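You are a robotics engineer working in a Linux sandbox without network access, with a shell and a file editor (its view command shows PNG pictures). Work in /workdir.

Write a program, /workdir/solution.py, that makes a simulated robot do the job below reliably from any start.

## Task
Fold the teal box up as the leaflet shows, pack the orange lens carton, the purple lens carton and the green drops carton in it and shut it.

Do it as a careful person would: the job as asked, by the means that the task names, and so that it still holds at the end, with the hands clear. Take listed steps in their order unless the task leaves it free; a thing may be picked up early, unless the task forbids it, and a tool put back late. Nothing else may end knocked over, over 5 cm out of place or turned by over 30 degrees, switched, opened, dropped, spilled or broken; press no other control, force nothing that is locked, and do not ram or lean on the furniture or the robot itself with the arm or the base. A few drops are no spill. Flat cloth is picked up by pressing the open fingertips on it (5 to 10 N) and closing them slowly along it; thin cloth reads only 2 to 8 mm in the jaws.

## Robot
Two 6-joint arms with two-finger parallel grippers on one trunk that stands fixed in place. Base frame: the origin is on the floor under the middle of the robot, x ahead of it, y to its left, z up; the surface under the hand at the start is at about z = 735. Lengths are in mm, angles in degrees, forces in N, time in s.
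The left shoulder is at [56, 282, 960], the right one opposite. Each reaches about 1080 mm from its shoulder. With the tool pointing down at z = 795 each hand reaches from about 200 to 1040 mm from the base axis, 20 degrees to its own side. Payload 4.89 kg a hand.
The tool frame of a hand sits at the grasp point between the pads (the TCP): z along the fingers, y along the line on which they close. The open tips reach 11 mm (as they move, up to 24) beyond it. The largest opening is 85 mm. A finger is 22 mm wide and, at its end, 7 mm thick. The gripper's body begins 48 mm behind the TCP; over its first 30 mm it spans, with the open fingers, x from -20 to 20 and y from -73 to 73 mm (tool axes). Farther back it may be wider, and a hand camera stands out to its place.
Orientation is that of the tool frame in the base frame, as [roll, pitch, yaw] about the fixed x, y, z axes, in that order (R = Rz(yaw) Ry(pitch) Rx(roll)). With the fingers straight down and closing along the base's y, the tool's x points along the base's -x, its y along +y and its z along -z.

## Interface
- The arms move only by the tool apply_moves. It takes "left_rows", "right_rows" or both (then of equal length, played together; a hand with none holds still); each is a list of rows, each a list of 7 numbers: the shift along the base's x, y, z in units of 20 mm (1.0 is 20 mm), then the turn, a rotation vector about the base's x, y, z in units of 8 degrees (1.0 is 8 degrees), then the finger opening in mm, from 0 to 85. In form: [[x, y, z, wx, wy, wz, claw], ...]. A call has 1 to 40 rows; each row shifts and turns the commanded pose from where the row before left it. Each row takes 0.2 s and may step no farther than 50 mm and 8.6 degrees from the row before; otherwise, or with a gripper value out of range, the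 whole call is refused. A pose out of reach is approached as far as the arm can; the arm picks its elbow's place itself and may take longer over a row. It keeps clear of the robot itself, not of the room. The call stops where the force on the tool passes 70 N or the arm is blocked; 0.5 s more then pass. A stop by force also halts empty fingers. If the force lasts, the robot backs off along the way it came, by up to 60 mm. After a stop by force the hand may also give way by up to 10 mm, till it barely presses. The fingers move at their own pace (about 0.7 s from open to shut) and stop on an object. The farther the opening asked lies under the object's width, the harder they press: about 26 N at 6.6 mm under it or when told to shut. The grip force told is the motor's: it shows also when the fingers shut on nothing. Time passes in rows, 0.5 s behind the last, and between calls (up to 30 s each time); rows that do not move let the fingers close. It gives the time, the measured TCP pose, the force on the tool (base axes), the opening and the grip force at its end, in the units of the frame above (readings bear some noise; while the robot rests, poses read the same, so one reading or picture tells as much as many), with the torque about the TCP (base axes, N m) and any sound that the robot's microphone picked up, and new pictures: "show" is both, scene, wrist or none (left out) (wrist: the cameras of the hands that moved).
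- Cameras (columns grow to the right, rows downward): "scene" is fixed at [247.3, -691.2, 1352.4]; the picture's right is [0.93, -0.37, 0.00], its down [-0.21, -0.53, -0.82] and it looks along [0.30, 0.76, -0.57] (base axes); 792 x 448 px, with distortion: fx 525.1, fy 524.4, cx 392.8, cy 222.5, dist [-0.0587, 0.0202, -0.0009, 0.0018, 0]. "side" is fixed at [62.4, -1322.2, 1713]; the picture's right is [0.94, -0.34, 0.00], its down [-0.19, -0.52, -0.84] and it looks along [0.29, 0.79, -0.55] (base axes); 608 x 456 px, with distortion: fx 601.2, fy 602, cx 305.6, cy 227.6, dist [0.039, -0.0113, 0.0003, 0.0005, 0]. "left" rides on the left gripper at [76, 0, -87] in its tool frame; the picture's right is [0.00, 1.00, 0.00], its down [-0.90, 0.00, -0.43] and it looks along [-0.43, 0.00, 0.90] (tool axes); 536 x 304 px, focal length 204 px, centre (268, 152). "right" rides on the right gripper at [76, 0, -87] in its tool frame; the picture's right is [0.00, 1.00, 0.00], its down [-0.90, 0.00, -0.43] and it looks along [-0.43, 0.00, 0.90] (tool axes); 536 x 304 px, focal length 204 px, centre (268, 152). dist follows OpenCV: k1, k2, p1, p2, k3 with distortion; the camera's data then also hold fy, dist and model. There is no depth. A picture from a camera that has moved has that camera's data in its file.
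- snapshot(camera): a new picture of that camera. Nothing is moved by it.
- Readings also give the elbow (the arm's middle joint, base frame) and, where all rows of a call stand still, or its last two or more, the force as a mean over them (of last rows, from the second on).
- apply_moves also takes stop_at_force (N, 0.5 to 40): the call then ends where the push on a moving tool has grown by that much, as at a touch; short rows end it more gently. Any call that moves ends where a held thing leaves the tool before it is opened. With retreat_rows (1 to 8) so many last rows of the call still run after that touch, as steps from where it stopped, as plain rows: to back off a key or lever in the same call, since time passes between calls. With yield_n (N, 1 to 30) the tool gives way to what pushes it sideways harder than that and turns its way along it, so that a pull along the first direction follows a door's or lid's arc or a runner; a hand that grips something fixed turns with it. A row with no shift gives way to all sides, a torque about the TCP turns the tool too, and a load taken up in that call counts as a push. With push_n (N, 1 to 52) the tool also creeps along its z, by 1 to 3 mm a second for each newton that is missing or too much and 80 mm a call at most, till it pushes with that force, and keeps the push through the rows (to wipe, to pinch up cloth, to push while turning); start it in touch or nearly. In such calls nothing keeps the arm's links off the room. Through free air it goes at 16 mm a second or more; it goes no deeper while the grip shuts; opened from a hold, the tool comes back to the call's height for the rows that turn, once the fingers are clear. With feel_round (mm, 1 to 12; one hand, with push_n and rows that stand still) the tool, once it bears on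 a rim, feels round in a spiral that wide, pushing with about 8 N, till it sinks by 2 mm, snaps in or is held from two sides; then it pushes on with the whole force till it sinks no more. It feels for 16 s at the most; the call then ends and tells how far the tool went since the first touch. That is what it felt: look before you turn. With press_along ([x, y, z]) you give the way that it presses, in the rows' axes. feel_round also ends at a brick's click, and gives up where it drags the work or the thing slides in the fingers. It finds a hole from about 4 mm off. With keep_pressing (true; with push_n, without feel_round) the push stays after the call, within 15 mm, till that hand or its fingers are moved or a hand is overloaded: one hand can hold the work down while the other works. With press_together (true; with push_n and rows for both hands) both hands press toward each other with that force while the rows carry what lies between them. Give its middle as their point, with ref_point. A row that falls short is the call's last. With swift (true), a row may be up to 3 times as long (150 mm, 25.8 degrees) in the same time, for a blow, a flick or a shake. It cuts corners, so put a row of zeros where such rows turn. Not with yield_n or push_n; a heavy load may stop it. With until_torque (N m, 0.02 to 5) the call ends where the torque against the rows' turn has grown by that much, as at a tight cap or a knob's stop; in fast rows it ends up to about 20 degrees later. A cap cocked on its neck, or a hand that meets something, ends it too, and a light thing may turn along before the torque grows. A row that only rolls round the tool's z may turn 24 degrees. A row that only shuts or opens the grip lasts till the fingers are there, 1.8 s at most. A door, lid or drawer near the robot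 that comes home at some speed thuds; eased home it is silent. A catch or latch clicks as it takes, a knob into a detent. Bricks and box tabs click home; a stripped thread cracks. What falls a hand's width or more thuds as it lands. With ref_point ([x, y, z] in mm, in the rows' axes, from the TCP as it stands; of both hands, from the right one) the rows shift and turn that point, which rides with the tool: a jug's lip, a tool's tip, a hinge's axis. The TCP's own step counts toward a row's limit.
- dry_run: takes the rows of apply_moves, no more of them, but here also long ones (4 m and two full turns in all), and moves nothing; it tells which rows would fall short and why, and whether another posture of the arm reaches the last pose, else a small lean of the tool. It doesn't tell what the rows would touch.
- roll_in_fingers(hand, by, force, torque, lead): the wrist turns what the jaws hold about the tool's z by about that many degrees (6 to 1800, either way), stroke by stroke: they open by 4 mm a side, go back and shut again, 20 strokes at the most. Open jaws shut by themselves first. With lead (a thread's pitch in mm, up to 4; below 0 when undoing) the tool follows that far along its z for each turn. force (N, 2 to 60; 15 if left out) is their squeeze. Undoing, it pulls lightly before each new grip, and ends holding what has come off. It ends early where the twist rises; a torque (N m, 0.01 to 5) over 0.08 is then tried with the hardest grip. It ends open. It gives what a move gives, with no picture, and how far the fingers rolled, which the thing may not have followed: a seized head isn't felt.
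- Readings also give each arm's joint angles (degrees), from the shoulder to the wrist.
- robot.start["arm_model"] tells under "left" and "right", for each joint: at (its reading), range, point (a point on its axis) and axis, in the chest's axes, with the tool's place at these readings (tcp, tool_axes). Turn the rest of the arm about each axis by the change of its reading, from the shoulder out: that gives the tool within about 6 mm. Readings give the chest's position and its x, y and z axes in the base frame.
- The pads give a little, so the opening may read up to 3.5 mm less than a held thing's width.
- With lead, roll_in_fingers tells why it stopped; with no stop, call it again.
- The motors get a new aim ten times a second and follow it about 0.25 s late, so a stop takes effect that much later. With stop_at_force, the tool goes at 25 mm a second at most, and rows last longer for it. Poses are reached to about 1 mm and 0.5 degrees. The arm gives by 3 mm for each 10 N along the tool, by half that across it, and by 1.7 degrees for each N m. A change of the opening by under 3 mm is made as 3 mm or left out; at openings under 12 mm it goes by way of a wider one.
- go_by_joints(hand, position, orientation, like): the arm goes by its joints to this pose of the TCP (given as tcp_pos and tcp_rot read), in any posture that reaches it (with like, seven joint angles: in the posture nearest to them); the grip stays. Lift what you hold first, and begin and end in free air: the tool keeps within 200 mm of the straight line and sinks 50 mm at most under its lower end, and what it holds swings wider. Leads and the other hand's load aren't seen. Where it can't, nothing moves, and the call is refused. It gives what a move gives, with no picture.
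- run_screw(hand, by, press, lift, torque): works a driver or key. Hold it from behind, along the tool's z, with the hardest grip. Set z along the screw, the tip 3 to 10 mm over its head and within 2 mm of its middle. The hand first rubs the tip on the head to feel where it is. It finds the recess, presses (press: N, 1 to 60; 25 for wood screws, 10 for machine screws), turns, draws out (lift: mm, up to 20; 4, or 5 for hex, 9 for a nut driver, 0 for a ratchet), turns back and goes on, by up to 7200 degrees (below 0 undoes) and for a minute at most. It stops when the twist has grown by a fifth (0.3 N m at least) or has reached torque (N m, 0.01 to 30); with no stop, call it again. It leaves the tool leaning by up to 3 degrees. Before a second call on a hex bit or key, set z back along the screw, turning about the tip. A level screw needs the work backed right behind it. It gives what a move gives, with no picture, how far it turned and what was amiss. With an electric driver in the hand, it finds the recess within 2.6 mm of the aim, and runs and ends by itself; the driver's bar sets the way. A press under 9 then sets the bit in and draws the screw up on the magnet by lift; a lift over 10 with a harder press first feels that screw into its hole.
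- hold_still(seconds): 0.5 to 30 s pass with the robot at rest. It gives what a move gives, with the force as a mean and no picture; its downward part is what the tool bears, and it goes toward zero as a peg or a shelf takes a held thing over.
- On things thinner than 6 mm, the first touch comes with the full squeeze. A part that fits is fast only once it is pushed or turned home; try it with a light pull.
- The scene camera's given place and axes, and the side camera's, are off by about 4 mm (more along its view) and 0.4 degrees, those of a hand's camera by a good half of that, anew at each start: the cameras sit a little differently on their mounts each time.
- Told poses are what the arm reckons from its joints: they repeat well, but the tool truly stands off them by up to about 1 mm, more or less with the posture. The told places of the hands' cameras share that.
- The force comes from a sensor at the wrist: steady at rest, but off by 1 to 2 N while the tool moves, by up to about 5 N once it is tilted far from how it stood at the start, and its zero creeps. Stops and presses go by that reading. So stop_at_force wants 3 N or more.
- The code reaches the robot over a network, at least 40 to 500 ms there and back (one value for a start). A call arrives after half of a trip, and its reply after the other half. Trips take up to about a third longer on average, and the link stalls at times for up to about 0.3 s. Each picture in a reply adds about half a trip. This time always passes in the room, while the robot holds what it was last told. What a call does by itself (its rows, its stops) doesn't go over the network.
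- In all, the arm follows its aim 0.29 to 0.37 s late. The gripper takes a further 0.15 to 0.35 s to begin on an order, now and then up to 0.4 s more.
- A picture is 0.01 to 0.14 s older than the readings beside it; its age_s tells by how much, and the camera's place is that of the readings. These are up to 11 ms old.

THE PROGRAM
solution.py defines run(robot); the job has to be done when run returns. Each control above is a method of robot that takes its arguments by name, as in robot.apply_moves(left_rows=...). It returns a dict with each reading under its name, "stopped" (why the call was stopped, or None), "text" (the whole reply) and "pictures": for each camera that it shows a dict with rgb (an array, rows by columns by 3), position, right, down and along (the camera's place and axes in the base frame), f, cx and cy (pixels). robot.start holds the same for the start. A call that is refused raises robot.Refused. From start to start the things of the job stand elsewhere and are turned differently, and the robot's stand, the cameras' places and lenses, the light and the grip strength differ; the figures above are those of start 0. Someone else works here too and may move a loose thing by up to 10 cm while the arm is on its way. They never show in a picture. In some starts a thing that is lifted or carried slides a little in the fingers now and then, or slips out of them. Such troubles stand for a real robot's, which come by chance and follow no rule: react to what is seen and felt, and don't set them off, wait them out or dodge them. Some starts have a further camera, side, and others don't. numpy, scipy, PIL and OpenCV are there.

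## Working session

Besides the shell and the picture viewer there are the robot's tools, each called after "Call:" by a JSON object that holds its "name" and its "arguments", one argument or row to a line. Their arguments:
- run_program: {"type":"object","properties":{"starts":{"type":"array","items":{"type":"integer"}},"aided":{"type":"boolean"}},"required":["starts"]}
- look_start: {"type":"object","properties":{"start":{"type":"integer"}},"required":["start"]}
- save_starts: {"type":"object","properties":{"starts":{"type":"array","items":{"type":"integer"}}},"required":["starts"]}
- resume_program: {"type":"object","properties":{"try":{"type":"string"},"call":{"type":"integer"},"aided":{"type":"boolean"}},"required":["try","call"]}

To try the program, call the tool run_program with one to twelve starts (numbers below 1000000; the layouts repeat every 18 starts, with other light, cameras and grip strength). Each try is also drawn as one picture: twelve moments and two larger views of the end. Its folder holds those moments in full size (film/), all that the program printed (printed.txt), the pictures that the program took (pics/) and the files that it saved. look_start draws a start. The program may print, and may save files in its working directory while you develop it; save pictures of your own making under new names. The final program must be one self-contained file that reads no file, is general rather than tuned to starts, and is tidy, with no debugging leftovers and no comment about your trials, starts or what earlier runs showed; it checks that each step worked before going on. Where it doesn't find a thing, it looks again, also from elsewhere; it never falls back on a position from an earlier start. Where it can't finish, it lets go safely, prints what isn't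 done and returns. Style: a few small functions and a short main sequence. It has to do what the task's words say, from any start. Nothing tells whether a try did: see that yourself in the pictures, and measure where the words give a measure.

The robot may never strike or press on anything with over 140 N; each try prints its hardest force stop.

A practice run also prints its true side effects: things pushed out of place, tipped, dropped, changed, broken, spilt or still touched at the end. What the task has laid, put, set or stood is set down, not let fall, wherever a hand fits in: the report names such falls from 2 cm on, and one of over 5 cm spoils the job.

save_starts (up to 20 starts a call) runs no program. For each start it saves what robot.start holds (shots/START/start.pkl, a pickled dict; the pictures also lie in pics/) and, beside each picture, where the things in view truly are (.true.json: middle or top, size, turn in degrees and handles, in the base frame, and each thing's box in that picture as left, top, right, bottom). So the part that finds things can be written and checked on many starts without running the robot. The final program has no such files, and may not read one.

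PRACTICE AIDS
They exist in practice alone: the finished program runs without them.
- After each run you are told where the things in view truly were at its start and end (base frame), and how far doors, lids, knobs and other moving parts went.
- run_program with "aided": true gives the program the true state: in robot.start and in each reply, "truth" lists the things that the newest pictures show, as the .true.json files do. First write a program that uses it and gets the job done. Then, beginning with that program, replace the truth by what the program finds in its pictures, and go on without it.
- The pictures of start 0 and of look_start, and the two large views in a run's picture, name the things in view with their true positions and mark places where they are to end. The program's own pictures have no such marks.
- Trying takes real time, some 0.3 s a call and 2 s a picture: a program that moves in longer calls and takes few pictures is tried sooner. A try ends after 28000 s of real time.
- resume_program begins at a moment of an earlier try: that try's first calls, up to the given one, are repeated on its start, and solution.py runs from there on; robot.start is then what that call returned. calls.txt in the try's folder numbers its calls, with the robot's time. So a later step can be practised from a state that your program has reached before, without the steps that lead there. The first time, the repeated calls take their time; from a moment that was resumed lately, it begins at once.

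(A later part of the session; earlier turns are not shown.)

View /workdir/v/066_packed.png

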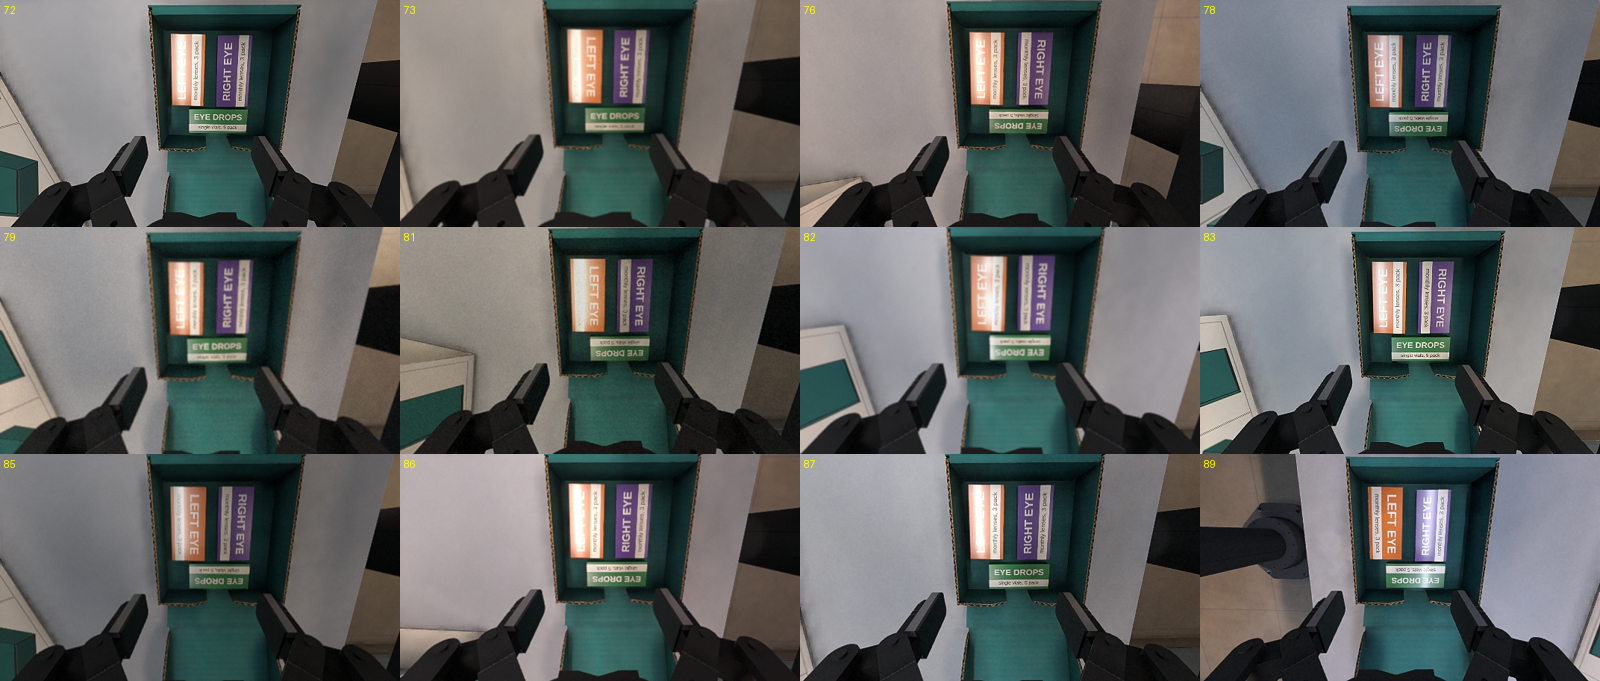

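View /workdir/v/066_shut.png

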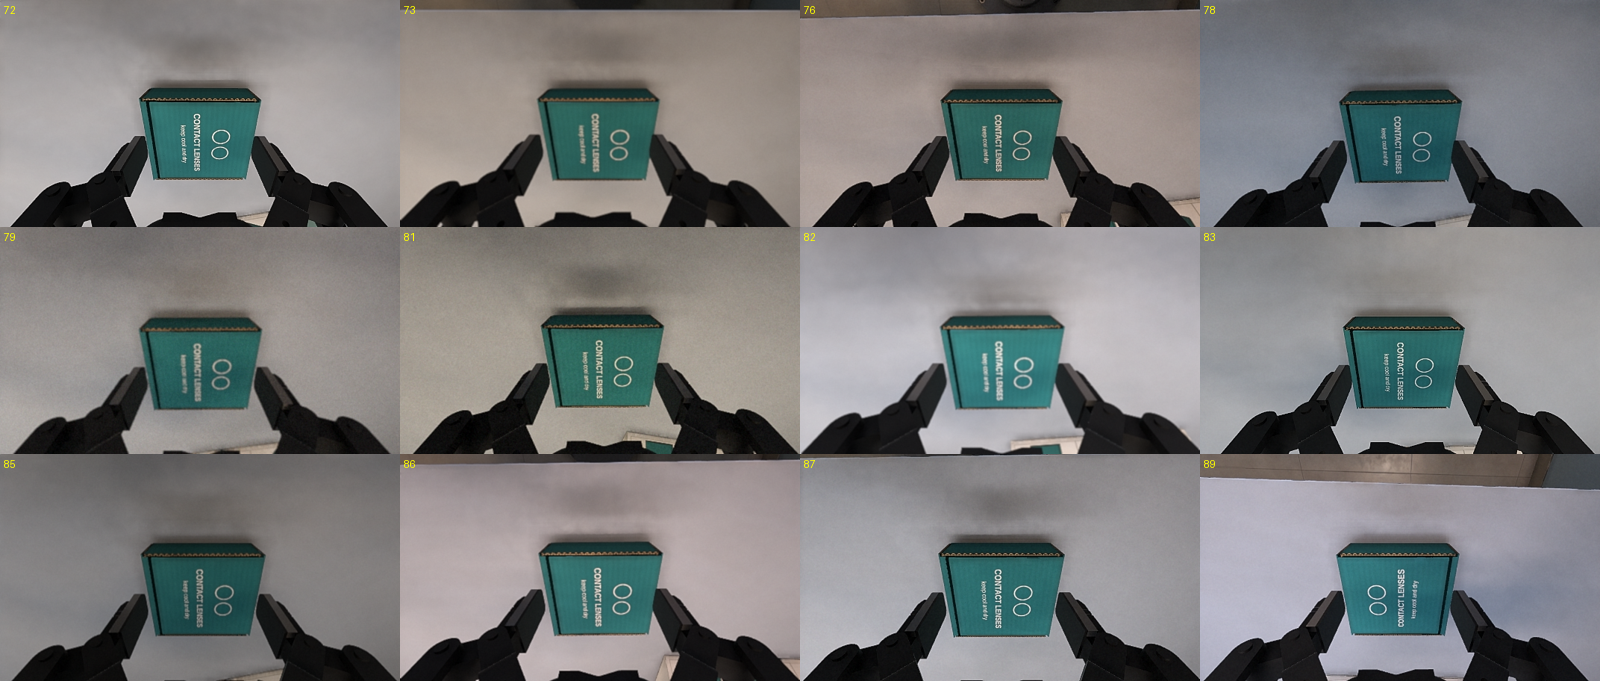

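Call:
{"name": "run_program", "arguments": {
  "starts": [74,75,77,80,84,88,60,62,64,94,103,107]
}}

```text
start 74: the program ran to its end; ended at 1759 s after 625 calls; force stops 0; side effects: lenses right was dropped, not set down; picture: runs/067_start74/film.png
truly, at the start (base frame, mm): teal box middle [452.0, 145.0, 736.0], turned 1.0 degrees; orange lens carton middle [559.0, -322.0, 744.0], turned 42.0 degrees; teal box inside top [452.0, 146.0, 738.0], turned 1.0 degrees; purple lens carton middle [389.0, -286.0, 744.0], turned -69.0 degrees; green drops carton middle [567.0, -116.0, 744.0], turned -111.0 degrees; teal box right front ear middle [557.0, 38.0, 736.0], turned to -0.0 degrees (shut 90.0, open 0.0); teal box right side middle [556.0, 146.0, 736.0], turned to -0.0 degrees (shut 90.0, open 0.0); teal box front wall middle [454.0, 36.0, 736.0], turned to -0.0 degrees (shut 90.0, open 0.0); teal box wall top middle [454.0, 6.0, 736.0], turned to -0.0 degrees (shut 90.0, open 0.0); box leaflet middle [813.0, 43.0, 868.0], turned -85.0 degrees; teal box inner wall middle [454.0, -23.0, 736.0], turned to -0.0 degrees (shut 90.0, open 0.0); teal box right back ear middle [554.0, 253.0, 736.0], turned to 0.0 degrees (shut 90.0, open 0.0); teal box back wall middle [451.0, 253.0, 736.0], turned to -0.0 degrees (shut 90.0, open 0.0); teal box left front ear middle [351.0, 36.0, 736.0], turned to -0.0 degrees (shut 90.0, open 0.0); teal box left side middle [349.0, 144.0, 736.0], turned to -0.0 degrees (shut 90.0, open 0.0); teal box left back ear middle [348.0, 251.0, 736.0], turned to 0.0 degrees (shut 90.0, open 0.0)
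truly, at the end (base frame, mm): teal box middle [472.0, -19.0, 736.0], turned 0.0 degrees; orange lens carton middle [514.0, -38.0, 747.0], turned 88.0 degrees; teal box inside top [472.0, -18.0, 738.0], turned 0.0 degrees; purple lens carton middle [468.0, -44.0, 747.0], turned -94.0 degrees; green drops carton middle [472.0, 35.0, 747.0], turned -180.0 degrees
truly, parts that move: teal box right front ear turns from 90 (shut) to 0 (open) degrees: -0 at the start, -27.9 to 150.8 on the way, 89.6 at the end; teal box right side turns from 90 (shut) to 0 (open) degrees: -0 at the start, -0 to 147 on the way, 89.5 at the end; teal box front wall turns from 90 (shut) to 0 (open) degrees: -0 at the start, -0.1 to 90.5 on the way, 89.5 at the end; teal box wall top turns from 90 (shut) to 0 (open) degrees: -0 at the start, -0.1 to 94.8 on the way, 92.4 at the end; teal box inner wall turns from 90 (shut) to 0 (open) degrees: -0 at the start, -0 to 125.9 on the way, 87.5 at the end; teal box right back ear turns from 90 (shut) to 0 (open) degrees: 0 at the start, -27.9 to 150.8 on the way, 89.4 at the end; teal box back wall turns from 90 (shut) to 0 (open) degrees: -0 at the start, -1.1 to 90.5 on the way, 87.3 at the end; teal box left front ear turns from 90 (shut) to 0 (open) degrees: -0 at the start, -21.9 to 150.8 on the way, 89.6 at the end
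Could not pack the cartons: the purple lens carton slipped
Could not pack the cartons: the purple lens carton could not be laid flat
Could not shut the lid: it is still ajar
Could not shut the lid: it is still ajar
Could not shut the lid: it is still ajar
Could not shut the lid: it is still ajar
Could not shut the lid: it is still ajar
Not done: shut the lid, take the hands away

start 75: the program ran to its end; ended at 1058 s after 365 calls; force stops 0; side effects: none; picture: runs/067_start75/film.png
truly, at the start (base frame, mm): teal box middle [398.0, 132.0, 736.0], turned -25.0 degrees; orange lens carton middle [508.0, -350.0, 744.0], turned -9.0 degrees; teal box inside top [398.0, 133.0, 738.0], turned -25.0 degrees; purple lens carton middle [551.0, -198.0, 744.0], turned -6.0 degrees; green drops carton middle [312.0, -253.0, 744.0], turned -93.0 degrees; box leaflet middle [754.0, 122.0, 868.0], turned -86.0 degrees; teal box right side middle [491.0, 89.0, 736.0], turned to -0.0 degrees (shut 90.0, open 0.0); teal box right back ear middle [536.0, 186.0, 736.0], turned to 0.0 degrees (shut 90.0, open 0.0); teal box back wall middle [443.0, 230.0, 736.0], turned to -0.0 degrees (shut 90.0, open 0.0); teal box right front ear middle [447.0, -9.0, 736.0], turned to -0.0 degrees (shut 90.0, open 0.0); teal box right lid wing middle [571.0, 288.0, 736.0], turned to 0.0 degrees (shut 90.0, open 0.0); teal box lid middle [485.0, 324.0, 736.0], turned to 0.0 degrees (shut 90.0, open 0.0); teal box front wall middle [353.0, 33.0, 736.0], turned to -0.0 degrees (shut 90.0, open 0.0); teal box wall top middle [340.0, 6.0, 736.0], turned to -0.0 degrees (shut 90.0, open 0.0); teal box left side middle [304.0, 174.0, 736.0], turned to -0.0 degrees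 (shut 90.0, open 0.0); teal box left back ear middle [349.0, 272.0, 736.0], turned to 0.0 degrees (shut 90.0, open 0.0)
truly, at the end (base frame, mm): teal box middle [416.0, -34.0, 736.0], turned -1.0 degrees; orange lens carton middle [458.0, -54.0, 747.0], turned 87.0 degrees; teal box inside top [416.0, -32.0, 738.0], turned -1.0 degrees; purple lens carton middle [395.0, -50.0, 747.0], turned 88.0 degrees; green drops carton middle [416.0, 18.0, 747.0], turned 179.0 degrees; box leaflet middle [754.0, 122.0, 868.0], turned -86.0 degrees; teal box wall top middle [414.0, -113.0, 790.0], turned to 88.5 degrees (shut 90.0, open 0.0); teal box right front ear middle [462.0, -113.0, 763.0], turned to 89.6 degrees (shut 90.0, open 0.0); teal box front wall middle [414.0, -116.0, 763.0], turned to 89.5 degrees (shut 90.0, open 0.0); teal box lid flap middle [415.0, -104.0, 766.0], turned to 87.0 degrees (shut 90.0, open 0.0); teal box inner wall middle [415.0, -109.0, 763.0], turned to 90.7 degrees (shut 90.0, open 0.0); teal box right lid wing middle [488.0, -32.0, 768.0], turned to 91.4 degrees (shut 90.0, open 0.0); teal box right side middle [493.0, -36.0, 763.0], turned to 89.4 degrees (shut 90.0, open 0.0); teal box right back ear middle [465.0, 43.0, 763.0], turned to 89.5 degrees (shut 90.0, open 0.0); teal box left front ear middle [367.0, -111.0, 763.0], turned to 89.6 degrees (shut 90.0, open 0.0); teal box lid middle [416.0, -27.0, 789.0], turned to 92.8 degrees (shut 90.0, open 0.0)
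truly, parts that move: teal box right side turns from 90 (shut) to 0 (open) degrees: -0 at the start, -0 to 146.8 on the way, 89.4 at the end; teal box right back ear turns from 90 (shut) to 0 (open) degrees: 0 at the start, -27.9 to 151 on the way, 89.5 at the end; teal box back wall turns from 90 (shut) to 0 (open) degrees: -0 at the start, -1.2 to 90.5 on the way, 87.6 at the end; teal box right front ear turns from 90 (shut) to 0 (open) degrees: -0 at the start, -27.9 to 150.4 on the way, 89.6 at the end; teal box right lid wing turns from 90 (shut) to 0 (open) degrees: 0 at the start, 0 to 156.1 on the way, 91.4 at the end; teal box lid turns from 90 (shut) to 0 (open) degrees: 0 at the start, -1.1 to 92.8 on the way, 92.8 at the end; teal box front wall turns from 90 (shut) to 0 (open) degrees: -0 at the start, -0 to 90.5 on the way, 89.5 at the end; teal box wall top turns from 90 (shut) to 0 (open) degrees: -0 at the start, -0.1 to 91.4 on the way, 88.5 at the end
The box is folded, packed and shut.

start 77: the program ran to its end; ended at 1068 s after 374 calls; force stops 0; side effects: none; picture: runs/067_start77/film.png
truly, at the start (base frame, mm): teal box middle [606.0, 109.0, 736.0], turned -9.0 degrees; orange lens carton middle [530.0, -340.0, 744.0], turned -175.0 degrees; teal box inside top [606.0, 111.0, 738.0], turned -9.0 degrees; purple lens carton middle [346.0, -192.0, 744.0], turned 86.0 degrees; green drops carton middle [446.0, -219.0, 744.0], turned 165.0 degrees; teal box back wall middle [622.0, 216.0, 736.0], turned to -0.0 degrees (shut 90.0, open 0.0); teal box lid middle [637.0, 318.0, 736.0], turned to 0.0 degrees (shut 90.0, open 0.0); teal box right back ear middle [723.0, 200.0, 736.0], turned to 0.0 degrees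 (shut 90.0, open 0.0); teal box left back ear middle [520.0, 231.0, 736.0], turned to 0.0 degrees (shut 90.0, open 0.0); teal box right lid wing middle [729.0, 308.0, 736.0], turned to 0.0 degrees (shut 90.0, open 0.0); teal box left lid wing middle [546.0, 335.0, 736.0], turned to 0.0 degrees (shut 90.0, open 0.0); teal box right side middle [708.0, 94.0, 736.0], turned to -0.0 degrees (shut 90.0, open 0.0); teal box left side middle [504.0, 124.0, 736.0], turned to -0.0 degrees (shut 90.0, open 0.0); teal box lid flap middle [651.0, 415.0, 736.0], turned to 0.0 degrees (shut 90.0, open 0.0); teal box front wall middle [590.0, 2.0, 736.0], turned to -0.0 degrees (shut 90.0, open 0.0); teal box right front ear middle [692.0, -13.0, 736.0], turned to -0.0 degrees (shut 90.0, open 0.0)
truly, at the end (base frame, mm): teal box middle [506.0, -25.0, 736.0], turned 0.0 degrees; orange lens carton middle [549.0, -43.0, 747.0], turned -91.0 degrees; teal box inside top [506.0, -23.0, 738.0], turned 0.0 degrees; purple lens carton middle [489.0, -43.0, 747.0], turned -89.0 degrees; green drops carton middle [506.0, 29.0, 747.0], turned -179.0 degrees; teal box wall top middle [507.0, -103.0, 789.0], turned to 92.5 degrees (shut 90.0, open 0.0); teal box right front ear middle [554.0, -103.0, 763.0], turned to 89.6 degrees (shut 90.0, open 0.0); teal box front wall middle [507.0, -107.0, 763.0], turned to 89.5 degrees (shut 90.0, open 0.0); teal box lid flap middle [507.0, -95.0, 767.0], turned to 87.1 degrees (shut 90.0, open 0.0); teal box inner wall middle [507.0, -100.0, 763.0], turned to 86.7 degrees (shut 90.0, open 0.0); teal box left front ear middle [459.0, -104.0, 763.0], turned to 89.6 degrees (shut 90.0, open 0.0); teal box right back ear middle [553.0, 54.0, 763.0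], turned to 89.5 degrees (shut 90.0, open 0.0); teal box back wall middle [506.0, 58.0, 763.0], turned to 87.6 degrees (shut 90.0, open 0.0); teal box lid middle [506.0, -18.0, 789.0], turned to 92.6 degrees (shut 90.0, open 0.0); teal box right lid wing middle [578.0, -21.0, 769.0], turned to 90.5 degrees (shut 90.0, open 0.0); teal box right side middle [583.0, -24.0, 763.0], turned to 89.5 degrees (shut 90.0, open 0.0)
truly, parts that move: teal box back wall turns from 90 (shut) to 0 (open) degrees: -0 at the start, -1.3 to 90.5 on the way, 87.6 at the end; teal box lid turns from 90 (shut) to 0 (open) degrees: 0 at the start, -1.1 to 92.6 on the way, 92.6 at the end; teal box right back ear turns from 90 (shut) to 0 (open) degrees: 0 at the start, -26.4 to 150.4 on the way, 89.5 at the end; teal box left back ear turns from 90 (shut) to 0 (open) degrees: 0 at the start, -18.9 to 151.3 on the way, 89.5 at the end; teal box right lid wing turns from 90 (shut) to 0 (open) degrees: 0 at the start, 0 to 154.6 on the way, 90.5 at the end; teal box left lid wing turns from 90 (shut) to 0 (open) degrees: 0 at the start, 0 to 155.1 on the way, 90.9 at the end; teal box right side turns from 90 (shut) to 0 (open) degrees: -0 at the start, -0 to 146 on the way, 89.5 at the end; teal box left side turns from 90 (shut) to 0 (open) degrees: -0 at the start, -0 to 143.2 on the way, 89.5 at the end
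The box is folded, packed and shut.

start 80: the program ran to its end; ended at 1030 s after 378 calls; force stops 0; side effects: none; picture: runs/067_start80/film.png
truly, at the start (base frame, mm): teal box middle [421.0, 273.0, 736.0], turned 11.0 degrees; orange lens carton middle [353.0, 0.0, 744.0], turned -80.0 degrees; teal box inside top [420.0, 274.0, 738.0], turned 11.0 degrees; purple lens carton middle [476.0, -10.0, 744.0], turned -34.0 degrees; green drops carton middle [481.0, -116.0, 744.0], turned 47.0 degrees; teal box right back ear middle [501.0, 398.0, 736.0], turned to 0.0 degrees (shut 90.0, open 0.0); teal box back wall middle [399.0, 379.0, 736.0], turned to -0.0 degrees (shut 90.0, open 0.0); teal box right lid wing middle [469.0, 501.0, 736.0], turned to 0.0 degrees (shut 90.0, open 0.0); teal box lid middle [379.0, 480.0, 736.0], turned to 0.0 degrees (shut 90.0, open 0.0); teal box right side middle [522.0, 293.0, 736.0], turned to -0.0 degrees (shut 90.0, open 0.0); teal box left back ear middle [299.0, 358.0, 736.0], turned to 0.0 degrees (shut 90.0, open 0.0); teal box left lid wing middle [288.0, 465.0, 736.0], turned to 0.0 degrees (shut 90.0, open 0.0); teal box lid flap middle [360.0, 576.0, 736.0], turned to 0.0 degrees (shut 90.0, open 0.0); teal box left side middle [320.0, 252.0, 736.0], turned to -0.0 degrees (shut 90.0, open 0.0); teal box inner wall middle [454.0, 108.0, 736.0], turned to -0.0 degrees (shut 90.0, open 0.0); box leaflet middle [756.0, 395.0, 868.0], turned -80.0 degrees
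truly, at the end (base frame, mm): teal box middle [449.0, -89.0, 736.0], turned -1.0 degrees; orange lens carton middle [490.0, -109.0, 747.0], turned -93.0 degrees; teal box inside top [449.0, -87.0, 738.0], turned -1.0 degrees; purple lens carton middle [430.0, -106.0, 747.0], turned 89.0 degrees; green drops carton middle [449.0, -37.0, 747.0], turned -1.0 degrees; box leaflet middle [756.0, 395.0, 868.0], turned -80.0 degrees; teal box wall top middle [448.0, -167.0, 789.0], turned to 92.2 degrees (shut 90.0, open 0.0); teal box right front ear middle [495.0, -168.0, 763.0], turned to 89.6 degrees (shut 90.0, open 0.0); teal box front wall middle [448.0, -170.0, 763.0], turned to 89.5 degrees (shut 90.0, open 0.0); teal box lid flap middle [448.0, -159.0, 766.0], turned to 86.7 degrees (shut 90.0, open 0.0); teal box inner wall middle [448.0, -163.0, 763.0], turned to 87.0 degrees (shut 90.0, open 0.0); teal box right lid wing middle [521.0, -86.0, 768.0], turned to 91.6 degrees (shut 90.0, open 0.0); teal box right side middle [526.0, -90.0, 763.0], turned to 89.5 degrees (shut 90.0, open 0.0); teal box lid middle [449.0, -81.0, 789.0], turned to 93.0 degrees (shut 90.0, open 0.0); teal box left front ear middle [400.0, -166.0, 763.0], turned to 89.6 degrees (shut 90.0, open 0.0); teal box left lid wing middle [378.0, -83.0, 768.0], turned to 91.1 degrees (shut 90.0, open 0.0)
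truly, parts that move: teal box right back ear turns from 90 (shut) to 0 (open) degrees: 0 at the start, -22.7 to 150.3 on the way, 89.5 at the end; teal box back wall turns from 90 (shut) to 0 (open) degrees: -0 at the start, -1.8 to 90.5 on the way, 87.7 at the end; teal box right lid wing turns from 90 (shut) to 0 (open) degrees: 0 at the start, 0 to 156.8 on the way, 91.6 at the end; teal box lid turns from 90 (shut) to 0 (open) degrees: 0 at the start, -1.1 to 93 on the way, 93 at the end; teal box right side turns from 90 (shut) to 0 (open) degrees: -0 at the start, -0 to 144.6 on the way, 89.5 at the end; teal box left back ear turns from 90 (shut) to 0 (open) degrees: 0 at the start, -18.8 to 151.9 on the way, 89.5 at the end; teal box left lid wing turns from 90 (shut) to 0 (open) degrees: 0 at the start, 0 to 155.6 on the way, 91.1 at the end; teal box lid flap turns from 90 (shut) to 0 (open) degrees: 0 at the start, -10.6 to 101.1 on the way, 86.7 at the end
The box is folded, packed and shut.

start 84: the program ran to its end; ended at 1040 s after 392 calls; force stops 0; side effects: none; picture: runs/067_start84/film.png
truly, at the start (base frame, mm): teal box middle [605.0, 62.0, 736.0], turned 3.0 degrees; orange lens carton middle [423.0, -286.0, 744.0], turned 70.0 degrees; teal box inside top [605.0, 64.0, 738.0], turned 3.0 degrees; purple lens carton middle [370.0, -64.0, 744.0], turned -173.0 degrees; green drops carton middle [571.0, -217.0, 744.0], turned 127.0 degrees; teal box left back ear middle [496.0, 163.0, 736.0], turned to 0.0 degrees (shut 90.0, open 0.0); teal box back wall middle [598.0, 170.0, 736.0], turned to -0.0 degrees (shut 90.0, open 0.0); teal box inner wall middle [614.0, -106.0, 736.0], turned to -0.0 degrees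 (shut 90.0, open 0.0); teal box left side middle [502.0, 56.0, 736.0], turned to -0.0 degrees (shut 90.0, open 0.0); teal box wall top middle [613.0, -76.0, 736.0], turned to -0.0 degrees (shut 90.0, open 0.0); teal box left lid wing middle [500.0, 271.0, 736.0], turned to 0.0 degrees (shut 90.0, open 0.0); teal box lid middle [592.0, 273.0, 736.0], turned to 0.0 degrees (shut 90.0, open 0.0); teal box right back ear middle [701.0, 175.0, 736.0], turned to 0.0 degrees (shut 90.0, open 0.0); teal box right side middle [708.0, 68.0, 736.0], turned to -0.0 degrees (shut 90.0, open 0.0); teal box left front ear middle [508.0, -51.0, 736.0], turned to -0.0 degrees (shut 90.0, open 0.0); teal box front wall middle [611.0, -46.0, 736.0], turned to -0.0 degrees (shut 90.0, open 0.0)
truly, at the end (base frame, mm): teal box middle [494.0, -22.0, 736.0], turned -1.0 degrees; orange lens carton middle [538.0, -43.0, 747.0], turned 88.0 degrees; teal box inside top [494.0, -21.0, 738.0], turned -1.0 degrees; purple lens carton middle [476.0, -39.0, 747.0], turned 89.0 degrees; green drops carton middle [495.0, 32.0, 747.0], turned 179.0 degrees; teal box wall top middle [493.0, -101.0, 789.0], turned to 92.2 degrees (shut 90.0, open 0.0); teal box right front ear middle [540.0, -102.0, 763.0], turned to 89.6 degrees (shut 90.0, open 0.0); teal box front wall middle [493.0, -104.0, 763.0], turned to 89.5 degrees (shut 90.0, open 0.0); teal box lid flap middle [493.0, -93.0, 766.0], turned to 86.8 degrees (shut 90.0, open 0.0); teal box inner wall middle [493.0, -97.0, 763.0], turned to 87.1 degrees (shut 90.0, open 0.0); teal box left front ear middle [445.0, -100.0, 763.0], turned to 89.6 degrees (shut 90.0, open 0.0); teal box right back ear middle [543.0, 55.0, 763.0], turned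 to 89.5 degrees (shut 90.0, open 0.0); teal box back wall middle [496.0, 60.0, 763.0], turned to 87.6 degrees (shut 90.0, open 0.0); teal box lid middle [494.0, -15.0, 789.0], turned to 92.9 degrees (shut 90.0, open 0.0); teal box right lid wing middle [566.0, -20.0, 768.0], turned to 90.4 degrees (shut 90.0, open 0.0); teal box right side middle [571.0, -24.0, 763.0], turned to 89.6 degrees (shut 90.0, open 0.0)
truly, parts that move: teal box left back ear turns from 90 (shut) to 0 (open) degrees: 0 at the start, -20.1 to 151.4 on the way, 89.5 at the end; teal box back wall turns from 90 (shut) to 0 (open) degrees: -0 at the start, -1.2 to 90.5 on the way, 87.6 at the end; teal box inner wall turns from 90 (shut) to 0 (open) degrees: -0 at the start, -0 to 123.4 on the way, 87.1 at the end; teal box left side turns from 90 (shut) to 0 (open) degrees: -0 at the start, -0 to 143.7 on the way, 89.5 at the end; teal box wall top turns from 90 (shut) to 0 (open) degrees: -0 at the start, -0 to 95 on the way, 92.2 at the end; teal box left lid wing turns from 90 (shut) to 0 (open) degrees: 0 at the start, 0 to 155.7 on the way, 90.9 at the end; teal box lid turns from 90 (shut) to 0 (open) degrees: 0 at the start, -1.1 to 92.9 on the way, 92.9 at the end; teal box right back ear turns from 90 (shut) to 0 (open) degrees: 0 at the start, -23.3 to 151 on the way, 89.5 at the end
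The box is folded, packed and shut.

start 88: the program ran to its end; ended at 1366 s after 460 calls; force stops 0; side effects: none; picture: runs/067_start88/film.png
truly, at the start (base frame, mm): teal box middle [455.0, 111.0, 736.0], turned 35.0 degrees; orange lens carton middle [367.0, -116.0, 744.0], turned 65.0 degrees; teal box inside top [454.0, 113.0, 738.0], turned 35.0 degrees; purple lens carton middle [496.0, -182.0, 744.0], turned 40.0 degrees; green drops carton middle [694.0, -63.0, 744.0], turned 176.0 degrees; box leaflet middle [873.0, 239.0, 868.0], turned -107.0 degrees; teal box right side middle [539.0, 171.0, 736.0], turned to -0.0 degrees (shut 90.0, open 0.0); teal box right front ear middle [601.0, 83.0, 736.0], turned to -0.0 degrees (shut 90.0, open 0.0); teal box right back ear middle [477.0, 258.0, 736.0], turned to 0.0 degrees (shut 90.0, open 0.0); teal box front wall middle [517.0, 23.0, 736.0], turned to -0.0 degrees (shut 90.0, open 0.0); teal box wall top middle [534.0, -2.0, 736.0], turned to -0.0 degrees (shut 90.0, open 0.0); teal box inner wall middle [551.0, -26.0, 736.0], turned to -0.0 degrees (shut 90.0, open 0.0); teal box back wall middle [392.0, 200.0, 736.0], turned to -0.0 degrees (shut 90.0, open 0.0); teal box right lid wing middle [407.0, 340.0, 736.0], turned to 0.0 degrees (shut 90.0, open 0.0); teal box left front ear middle [432.0, -36.0, 736.0], turned to -0.0 degrees (shut 90.0, open 0.0); teal box left side middle [370.0, 52.0, 736.0], turned to -0.0 degrees (shut 90.0, open 0.0)
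truly, at the end (base frame, mm): teal box middle [501.0, -18.0, 736.0], turned 1.0 degrees; orange lens carton middle [545.0, -36.0, 747.0], turned 90.0 degrees; teal box inside top [501.0, -16.0, 738.0], turned 1.0 degrees; purple lens carton middle [483.0, -38.0, 747.0], turned 91.0 degrees; green drops carton middle [500.0, 35.0, 747.0], turned -179.0 degrees; teal box wall top middle [503.0, -96.0, 789.0], turned to 91.9 degrees (shut 90.0, open 0.0); teal box right front ear middle [550.0, -95.0, 763.0], turned to 89.6 degrees (shut 90.0, open 0.0); teal box front wall middle [503.0, -99.0, 763.0], turned to 89.5 degrees (shut 90.0, open 0.0); teal box inner wall middle [503.0, -92.0, 763.0], turned to 87.5 degrees (shut 90.0, open 0.0); teal box lid flap middle [503.0, -88.0, 765.0], turned to 86.5 degrees (shut 90.0, open 0.0); teal box left front ear middle [455.0, -97.0, 763.0], turned to 89.6 degrees (shut 90.0, open 0.0); box leaflet middle [873.0, 239.0, 868.0], turned -107.0 degrees; teal box right back ear middle [546.0, 62.0, 763.0], turned to 89.5 degrees (shut 90.0, open 0.0); teal box back wall middle [499.0, 65.0, 763.0], turned to 87.7 degrees (shut 90.0, open 0.0); teal box left back ear middle [452.0, 60.0, 763.0], turned to 89.5 degrees (shut 90.0, open 0.0); teal box lid middle [501.0, -11.0, 788.0], turned to 93.1 degrees (shut 90.0, open 0.0)
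truly, parts that move: teal box right side turns from 90 (shut) to 0 (open) degrees: -0 at the start, -0 to 146.2 on the way, 89.5 at the end; teal box right front ear turns from 90 (shut) to 0 (open) degrees: -0 at the start, -27.2 to 151.4 on the way, 89.6 at the end; teal box right back ear turns from 90 (shut) to 0 (open) degrees: 0 at the start, -27.1 to 150.4 on the way, 89.5 at the end; teal box front wall turns from 90 (shut) to 0 (open) degrees: -0 at the start, -0 to 90.5 on the way, 89.5 at the end; teal box wall top turns from 90 (shut) to 0 (open) degrees: -0 at the start, -0.1 to 94.8 on the way, 91.9 at the end; teal box inner wall turns from 90 (shut) to 0 (open) degrees: -0 at the start, -0 to 125.9 on the way, 87.5 at the end; teal box back wall turns from 90 (shut) to 0 (open) degrees: -0 at the start, -1.5 to 90.5 on the way, 87.7 at the end; teal box right lid wing turns from 90 (shut) to 0 (open) degrees: 0 at the start, 0 to 155 on the way, 90.7 at the end
The box is folded, packed and shut.

start 60: the program ran to its end; ended at 1168 s after 411 calls; force stops 0; side effects: none; picture: runs/067_start60/film.png
truly, at the start (base frame, mm): teal box middle [502.0, 185.0, 736.0], turned -27.0 degrees; orange lens carton middle [509.0, -169.0, 744.0], turned -154.0 degrees; teal box inside top [503.0, 187.0, 738.0], turned -27.0 degrees; purple lens carton middle [323.0, -148.0, 744.0], turned 112.0 degrees; green drops carton middle [618.0, -68.0, 744.0], turned -14.0 degrees; teal box right back ear middle [643.0, 234.0, 736.0], turned to 0.0 degrees (shut 90.0, open 0.0); teal box right lid wing middle [682.0, 334.0, 736.0], turned to 0.0 degrees (shut 90.0, open 0.0); teal box back wall middle [551.0, 282.0, 736.0], turned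 to -0.0 degrees (shut 90.0, open 0.0); teal box right side middle [594.0, 138.0, 736.0], turned to -0.0 degrees (shut 90.0, open 0.0); teal box lid middle [598.0, 373.0, 736.0], turned to 0.0 degrees (shut 90.0, open 0.0); teal box right front ear middle [545.0, 43.0, 736.0], turned to -0.0 degrees (shut 90.0, open 0.0); box leaflet middle [877.0, 79.0, 868.0], turned -74.0 degrees; teal box inner wall middle [426.0, 36.0, 736.0], turned to -0.0 degrees (shut 90.0, open 0.0); teal box wall top middle [439.0, 62.0, 736.0], turned to -0.0 degrees (shut 90.0, open 0.0); teal box lid flap middle [643.0, 461.0, 736.0], turned to 0.0 degrees (shut 90.0, open 0.0); teal box left back ear middle [459.0, 328.0, 736.0], turned to 0.0 degrees (shut 90.0, open 0.0)
truly, at the end (base frame, mm): teal box middle [489.0, -7.0, 736.0], turned 1.0 degrees; orange lens carton middle [532.0, -24.0, 747.0], turned 89.0 degrees; teal box inside top [489.0, -5.0, 738.0], turned 1.0 degrees; purple lens carton middle [470.0, -28.0, 747.0], turned -89.0 degrees; green drops carton middle [489.0, 48.0, 747.0], turned 1.0 degrees; teal box wall top middle [490.0, -85.0, 789.0], turned to 92.8 degrees (shut 90.0, open 0.0); teal box right front ear middle [537.0, -84.0, 763.0], turned to 89.6 degrees (shut 90.0, open 0.0); teal box right back ear middle [535.0, 72.0, 763.0], turned to 89.5 degrees (shut 90.0, open 0.0); teal box front wall middle [490.0, -89.0, 763.0], turned to 89.5 degrees (shut 90.0, open 0.0); teal box lid flap middle [490.0, -77.0, 766.0], turned to 86.9 degrees (shut 90.0, open 0.0); teal box inner wall middle [490.0, -81.0, 763.0], turned to 86.5 degrees (shut 90.0, open 0.0); teal box back wall middle [487.0, 76.0, 763.0], turned to 87.6 degrees (shut 90.0, open 0.0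); teal box left front ear middle [442.0, -86.0, 763.0], turned to 89.6 degrees (shut 90.0, open 0.0); teal box left back ear middle [440.0, 71.0, 763.0], turned to 89.5 degrees (shut 90.0, open 0.0); teal box lid middle [489.0, 0.0, 789.0], turned to 92.8 degrees (shut 90.0, open 0.0); teal box right lid wing middle [560.0, -2.0, 768.0], turned to 91.0 degrees (shut 90.0, open 0.0)
truly, parts that move: teal box right back ear turns from 90 (shut) to 0 (open) degrees: 0 at the start, -27.9 to 150.8 on the way, 89.5 at the end; teal box right lid wing turns from 90 (shut) to 0 (open) degrees: 0 at the start, 0 to 155.7 on the way, 91 at the end; teal box back wall turns from 90 (shut) to 0 (open) degrees: -0 at the start, -1.5 to 90.5 on the way, 87.6 at the end; teal box right side turns from 90 (shut) to 0 (open) degrees: -0 at the start, -0 to 147 on the way, 89.5 at the end; teal box lid turns from 90 (shut) to 0 (open) degrees: 0 at the start, -1.2 to 92.8 on the way, 92.8 at the end; teal box right front ear turns from 90 (shut) to 0 (open) degrees: -0 at the start, -27.9 to 151.4 on the way, 89.6 at the end; teal box inner wall turns from 90 (shut) to 0 (open) degrees: -0 at the start, -0 to 124.5 on the way, 86.5 at the end; teal box wall top turns from 90 (shut) to 0 (open) degrees: -0 at the start, -0.1 to 94.9 on the way, 92.8 at the end
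Could not roll the front wall over and lock it: its tabs did not catch
The box is folded, packed and shut.

start 62: the program ran to its end; ended at 1132 s after 378 calls; force stops 0; side effects: none; picture: runs/067_start62/film.png
truly, at the start (base frame, mm): teal box middle [421.0, 273.0, 736.0], turned 11.0 degrees; orange lens carton middle [353.0, 0.0, 744.0], turned -80.0 degrees; teal box inside top [420.0, 274.0, 738.0], turned 11.0 degrees; purple lens carton middle [476.0, -10.0, 744.0], turned -34.0 degrees; green drops carton middle [481.0, -116.0, 744.0], turned 47.0 degrees; box leaflet middle [756.0, 395.0, 868.0], turned -80.0 degrees; teal box right back ear middle [501.0, 398.0, 736.0], turned to 0.0 degrees (shut 90.0, open 0.0); teal box right lid wing middle [469.0, 501.0, 736.0], turned to 0.0 degrees (shut 90.0, open 0.0); teal box right side middle [522.0, 293.0, 736.0], turned to -0.0 degrees (shut 90.0, open 0.0); teal box back wall middle [399.0, 379.0, 736.0], turned to -0.0 degrees (shut 90.0, open 0.0); teal box lid middle [379.0, 480.0, 736.0], turned to 0.0 degrees (shut 90.0, open 0.0); teal box right front ear middle [543.0, 187.0, 736.0], turned to -0.0 degrees (shut 90.0, open 0.0); teal box lid flap middle [360.0, 576.0, 736.0], turned to 0.0 degrees (shut 90.0, open 0.0); teal box inner wall middle [454.0, 108.0, 736.0], turned to -0.0 degrees (shut 90.0, open 0.0); teal box front wall middle [442.0, 167.0, 736.0], turned to -0.0 degrees (shut 90.0, open 0.0); teal box left back ear middle [299.0, 358.0, 736.0], turned to 0.0 degrees (shut 90.0, open 0.0)
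truly, at the end (base frame, mm): teal box middle [457.0, -118.0, 736.0], turned -1.0 degrees; orange lens carton middle [499.0, -137.0, 747.0], turned -92.0 degrees; teal box inside top [457.0, -116.0, 738.0], turned -1.0 degrees; purple lens carton middle [438.0, -136.0, 747.0], turned -91.0 degrees; green drops carton middle [457.0, -65.0, 747.0], turned -1.0 degrees; box leaflet middle [756.0, 395.0, 868.0], turned -80.0 degrees; teal box wall top middle [456.0, -196.0, 790.0], turned to 89.8 degrees (shut 90.0, open 0.0); teal box right front ear middle [503.0, -197.0, 763.0], turned to 89.6 degrees (shut 90.0, open 0.0); teal box lid flap middle [456.0, -188.0, 768.0], turned to 87.4 degrees (shut 90.0, open 0.0); teal box front wall middle [455.0, -200.0, 763.0], turned to 89.5 degrees (shut 90.0, open 0.0); teal box inner wall middle [456.0, -192.0, 763.0], turned to 89.4 degrees (shut 90.0, open 0.0); teal box right lid wing middle [528.0, -115.0, 769.0], turned to 90.8 degrees (shut 90.0, open 0.0); teal box right side middle [533.0, -119.0, 763.0], turned to 89.3 degrees (shut 90.0, open 0.0); teal box lid middle [457.0, -111.0, 790.0], turned to 92.3 degrees (shut 90.0, open 0.0); teal box left front ear middle [408.0, -196.0, 763.0], turned to 89.6 degrees (shut 90.0, open 0.0); teal box left lid wing middle [385.0, -113.0, 769.0], turned to 90.9 degrees (shut 90.0, open 0.0)
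truly, parts that move: teal box right back ear turns from 90 (shut) to 0 (open) degrees: 0 at the start, -22.3 to 151.2 on the way, 89.5 at the end; teal box right lid wing turns from 90 (shut) to 0 (open) degrees: 0 at the start, 0 to 154.9 on the way, 90.8 at the end; teal box right side turns from 90 (shut) to 0 (open) degrees: -0 at the start, -0 to 144.5 on the way, 89.3 at the end; teal box back wall turns from 90 (shut) to 0 (open) degrees: -0 at the start, -1.2 to 90.5 on the way, 87.6 at the end; teal box lid turns from 90 (shut) to 0 (open) degrees: 0 at the start, -0.9 to 92.3 on the way, 92.3 at the end; teal box right front ear turns from 90 (shut) to 0 (open) degrees: -0 at the start, -22.4 to 150.7 on the way, 89.6 at the end; teal box lid flap turns from 90 (shut) to 0 (open) degrees: 0 at the start, -9.9 to 101 on the way, 87.4 at the end; teal box inner wall turns from 90 (shut) to 0 (open) degrees: -0 at the start, -0 to 124 on the way, 89.4 at the end
The box is folded, packed and shut.

start 64: the program ran to its end; ended at 1037 s after 378 calls; force stops 0; side effects: none; picture: runs/067_start64/film.png
truly, at the start (base frame, mm): teal box middle [429.0, 249.0, 736.0], turned -24.0 degrees; orange lens carton middle [327.0, -17.0, 744.0], turned -29.0 degrees; teal box inside top [429.0, 251.0, 738.0], turned -24.0 degrees; purple lens carton middle [403.0, -130.0, 744.0], turned 170.0 degrees; green drops carton middle [525.0, -46.0, 744.0], turned 3.0 degrees; teal box right lid wing middle [600.0, 408.0, 736.0], turned to 0.0 degrees (shut 90.0, open 0.0); teal box lid middle [514.0, 442.0, 736.0], turned to 0.0 degrees (shut 90.0, open 0.0); teal box right back ear middle [566.0, 306.0, 736.0], turned to 0.0 degrees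 (shut 90.0, open 0.0); teal box back wall middle [473.0, 348.0, 736.0], turned to -0.0 degrees (shut 90.0, open 0.0); teal box lid flap middle [554.0, 532.0, 736.0], turned to 0.0 degrees (shut 90.0, open 0.0); teal box left lid wing middle [431.0, 483.0, 736.0], turned to 0.0 degrees (shut 90.0, open 0.0); teal box left back ear middle [378.0, 389.0, 736.0], turned to 0.0 degrees (shut 90.0, open 0.0); teal box right side middle [523.0, 207.0, 736.0], turned to -0.0 degrees (shut 90.0, open 0.0); box leaflet middle [809.0, 210.0, 868.0], turned -85.0 degrees; teal box left side middle [334.0, 291.0, 736.0], turned to -0.0 degrees (shut 90.0, open 0.0); teal box right front ear middle [479.0, 109.0, 736.0], turned to -0.0 degrees (shut 90.0, open 0.0)
truly, at the end (base frame, mm): teal box middle [470.0, -25.0, 736.0], turned 0.0 degrees; orange lens carton middle [513.0, -43.0, 747.0], turned -91.0 degrees; teal box inside top [470.0, -23.0, 738.0], turned 0.0 degrees; purple lens carton middle [450.0, -43.0, 747.0], turned 90.0 degrees; green drops carton middle [469.0, 27.0, 747.0], turned 0.0 degrees; box leaflet middle [809.0, 210.0, 868.0], turned -85.0 degrees; teal box wall top middle [470.0, -104.0, 790.0], turned to 88.6 degrees (shut 90.0, open 0.0); teal box right front ear middle [517.0, -103.0, 763.0], turned to 89.6 degrees (shut 90.0, open 0.0); teal box front wall middle [470.0, -107.0, 763.0], turned to 89.5 degrees (shut 90.0, open 0.0); teal box lid flap middle [470.0, -95.0, 768.0], turned to 87.4 degrees (shut 90.0, open 0.0); teal box inner wall middle [470.0, -100.0, 763.0], turned to 90.7 degrees (shut 90.0, open 0.0); teal box left front ear middle [422.0, -104.0, 763.0], turned to 89.6 degrees (shut 90.0, open 0.0); teal box right back ear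 middle [517.0, 54.0, 763.0], turned to 89.4 degrees (shut 90.0, open 0.0); teal box back wall middle [469.0, 58.0, 763.0], turned to 87.6 degrees (shut 90.0, open 0.0); teal box right lid wing middle [541.0, -21.0, 769.0], turned to 90.8 degrees (shut 90.0, open 0.0); teal box lid middle [470.0, -18.0, 790.0], turned to 92.3 degrees (shut 90.0, open 0.0)
truly, parts that move: teal box right lid wing turns from 90 (shut) to 0 (open) degrees: 0 at the start, 0 to 155.4 on the way, 90.8 at the end; teal box lid turns from 90 (shut) to 0 (open) degrees: 0 at the start, -1.1 to 92.3 on the way, 92.3 at the end; teal box right back ear turns from 90 (shut) to 0 (open) degrees: 0 at the start, -15.7 to 150.5 on the way, 89.4 at the end; teal box back wall turns from 90 (shut) to 0 (open) degrees: -0 at the start, -1.4 to 90.5 on the way, 87.6 at the end; teal box lid flap turns from 90 (shut) to 0 (open) degrees: 0 at the start, -10.1 to 99.8 on the way, 87.4 at the end; teal box left lid wing turns from 90 (shut) to 0 (open) degrees: 0 at the start, 0 to 155.1 on the way, 90.6 at the end; teal box left back ear turns from 90 (shut) to 0 (open) degrees: 0 at the start, -19.7 to 151.2 on the way, 89.5 at the end; teal box right side turns from 90 (shut) to 0 (open) degrees: -0 at the start, -0 to 142 on the way, 89.3 at the end
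The box is folded, packed and shut.

start 94: the program ran to its end; ended at 1024 s after 377 calls; force stops 0; side effects: none; picture: runs/067_start94/film.png
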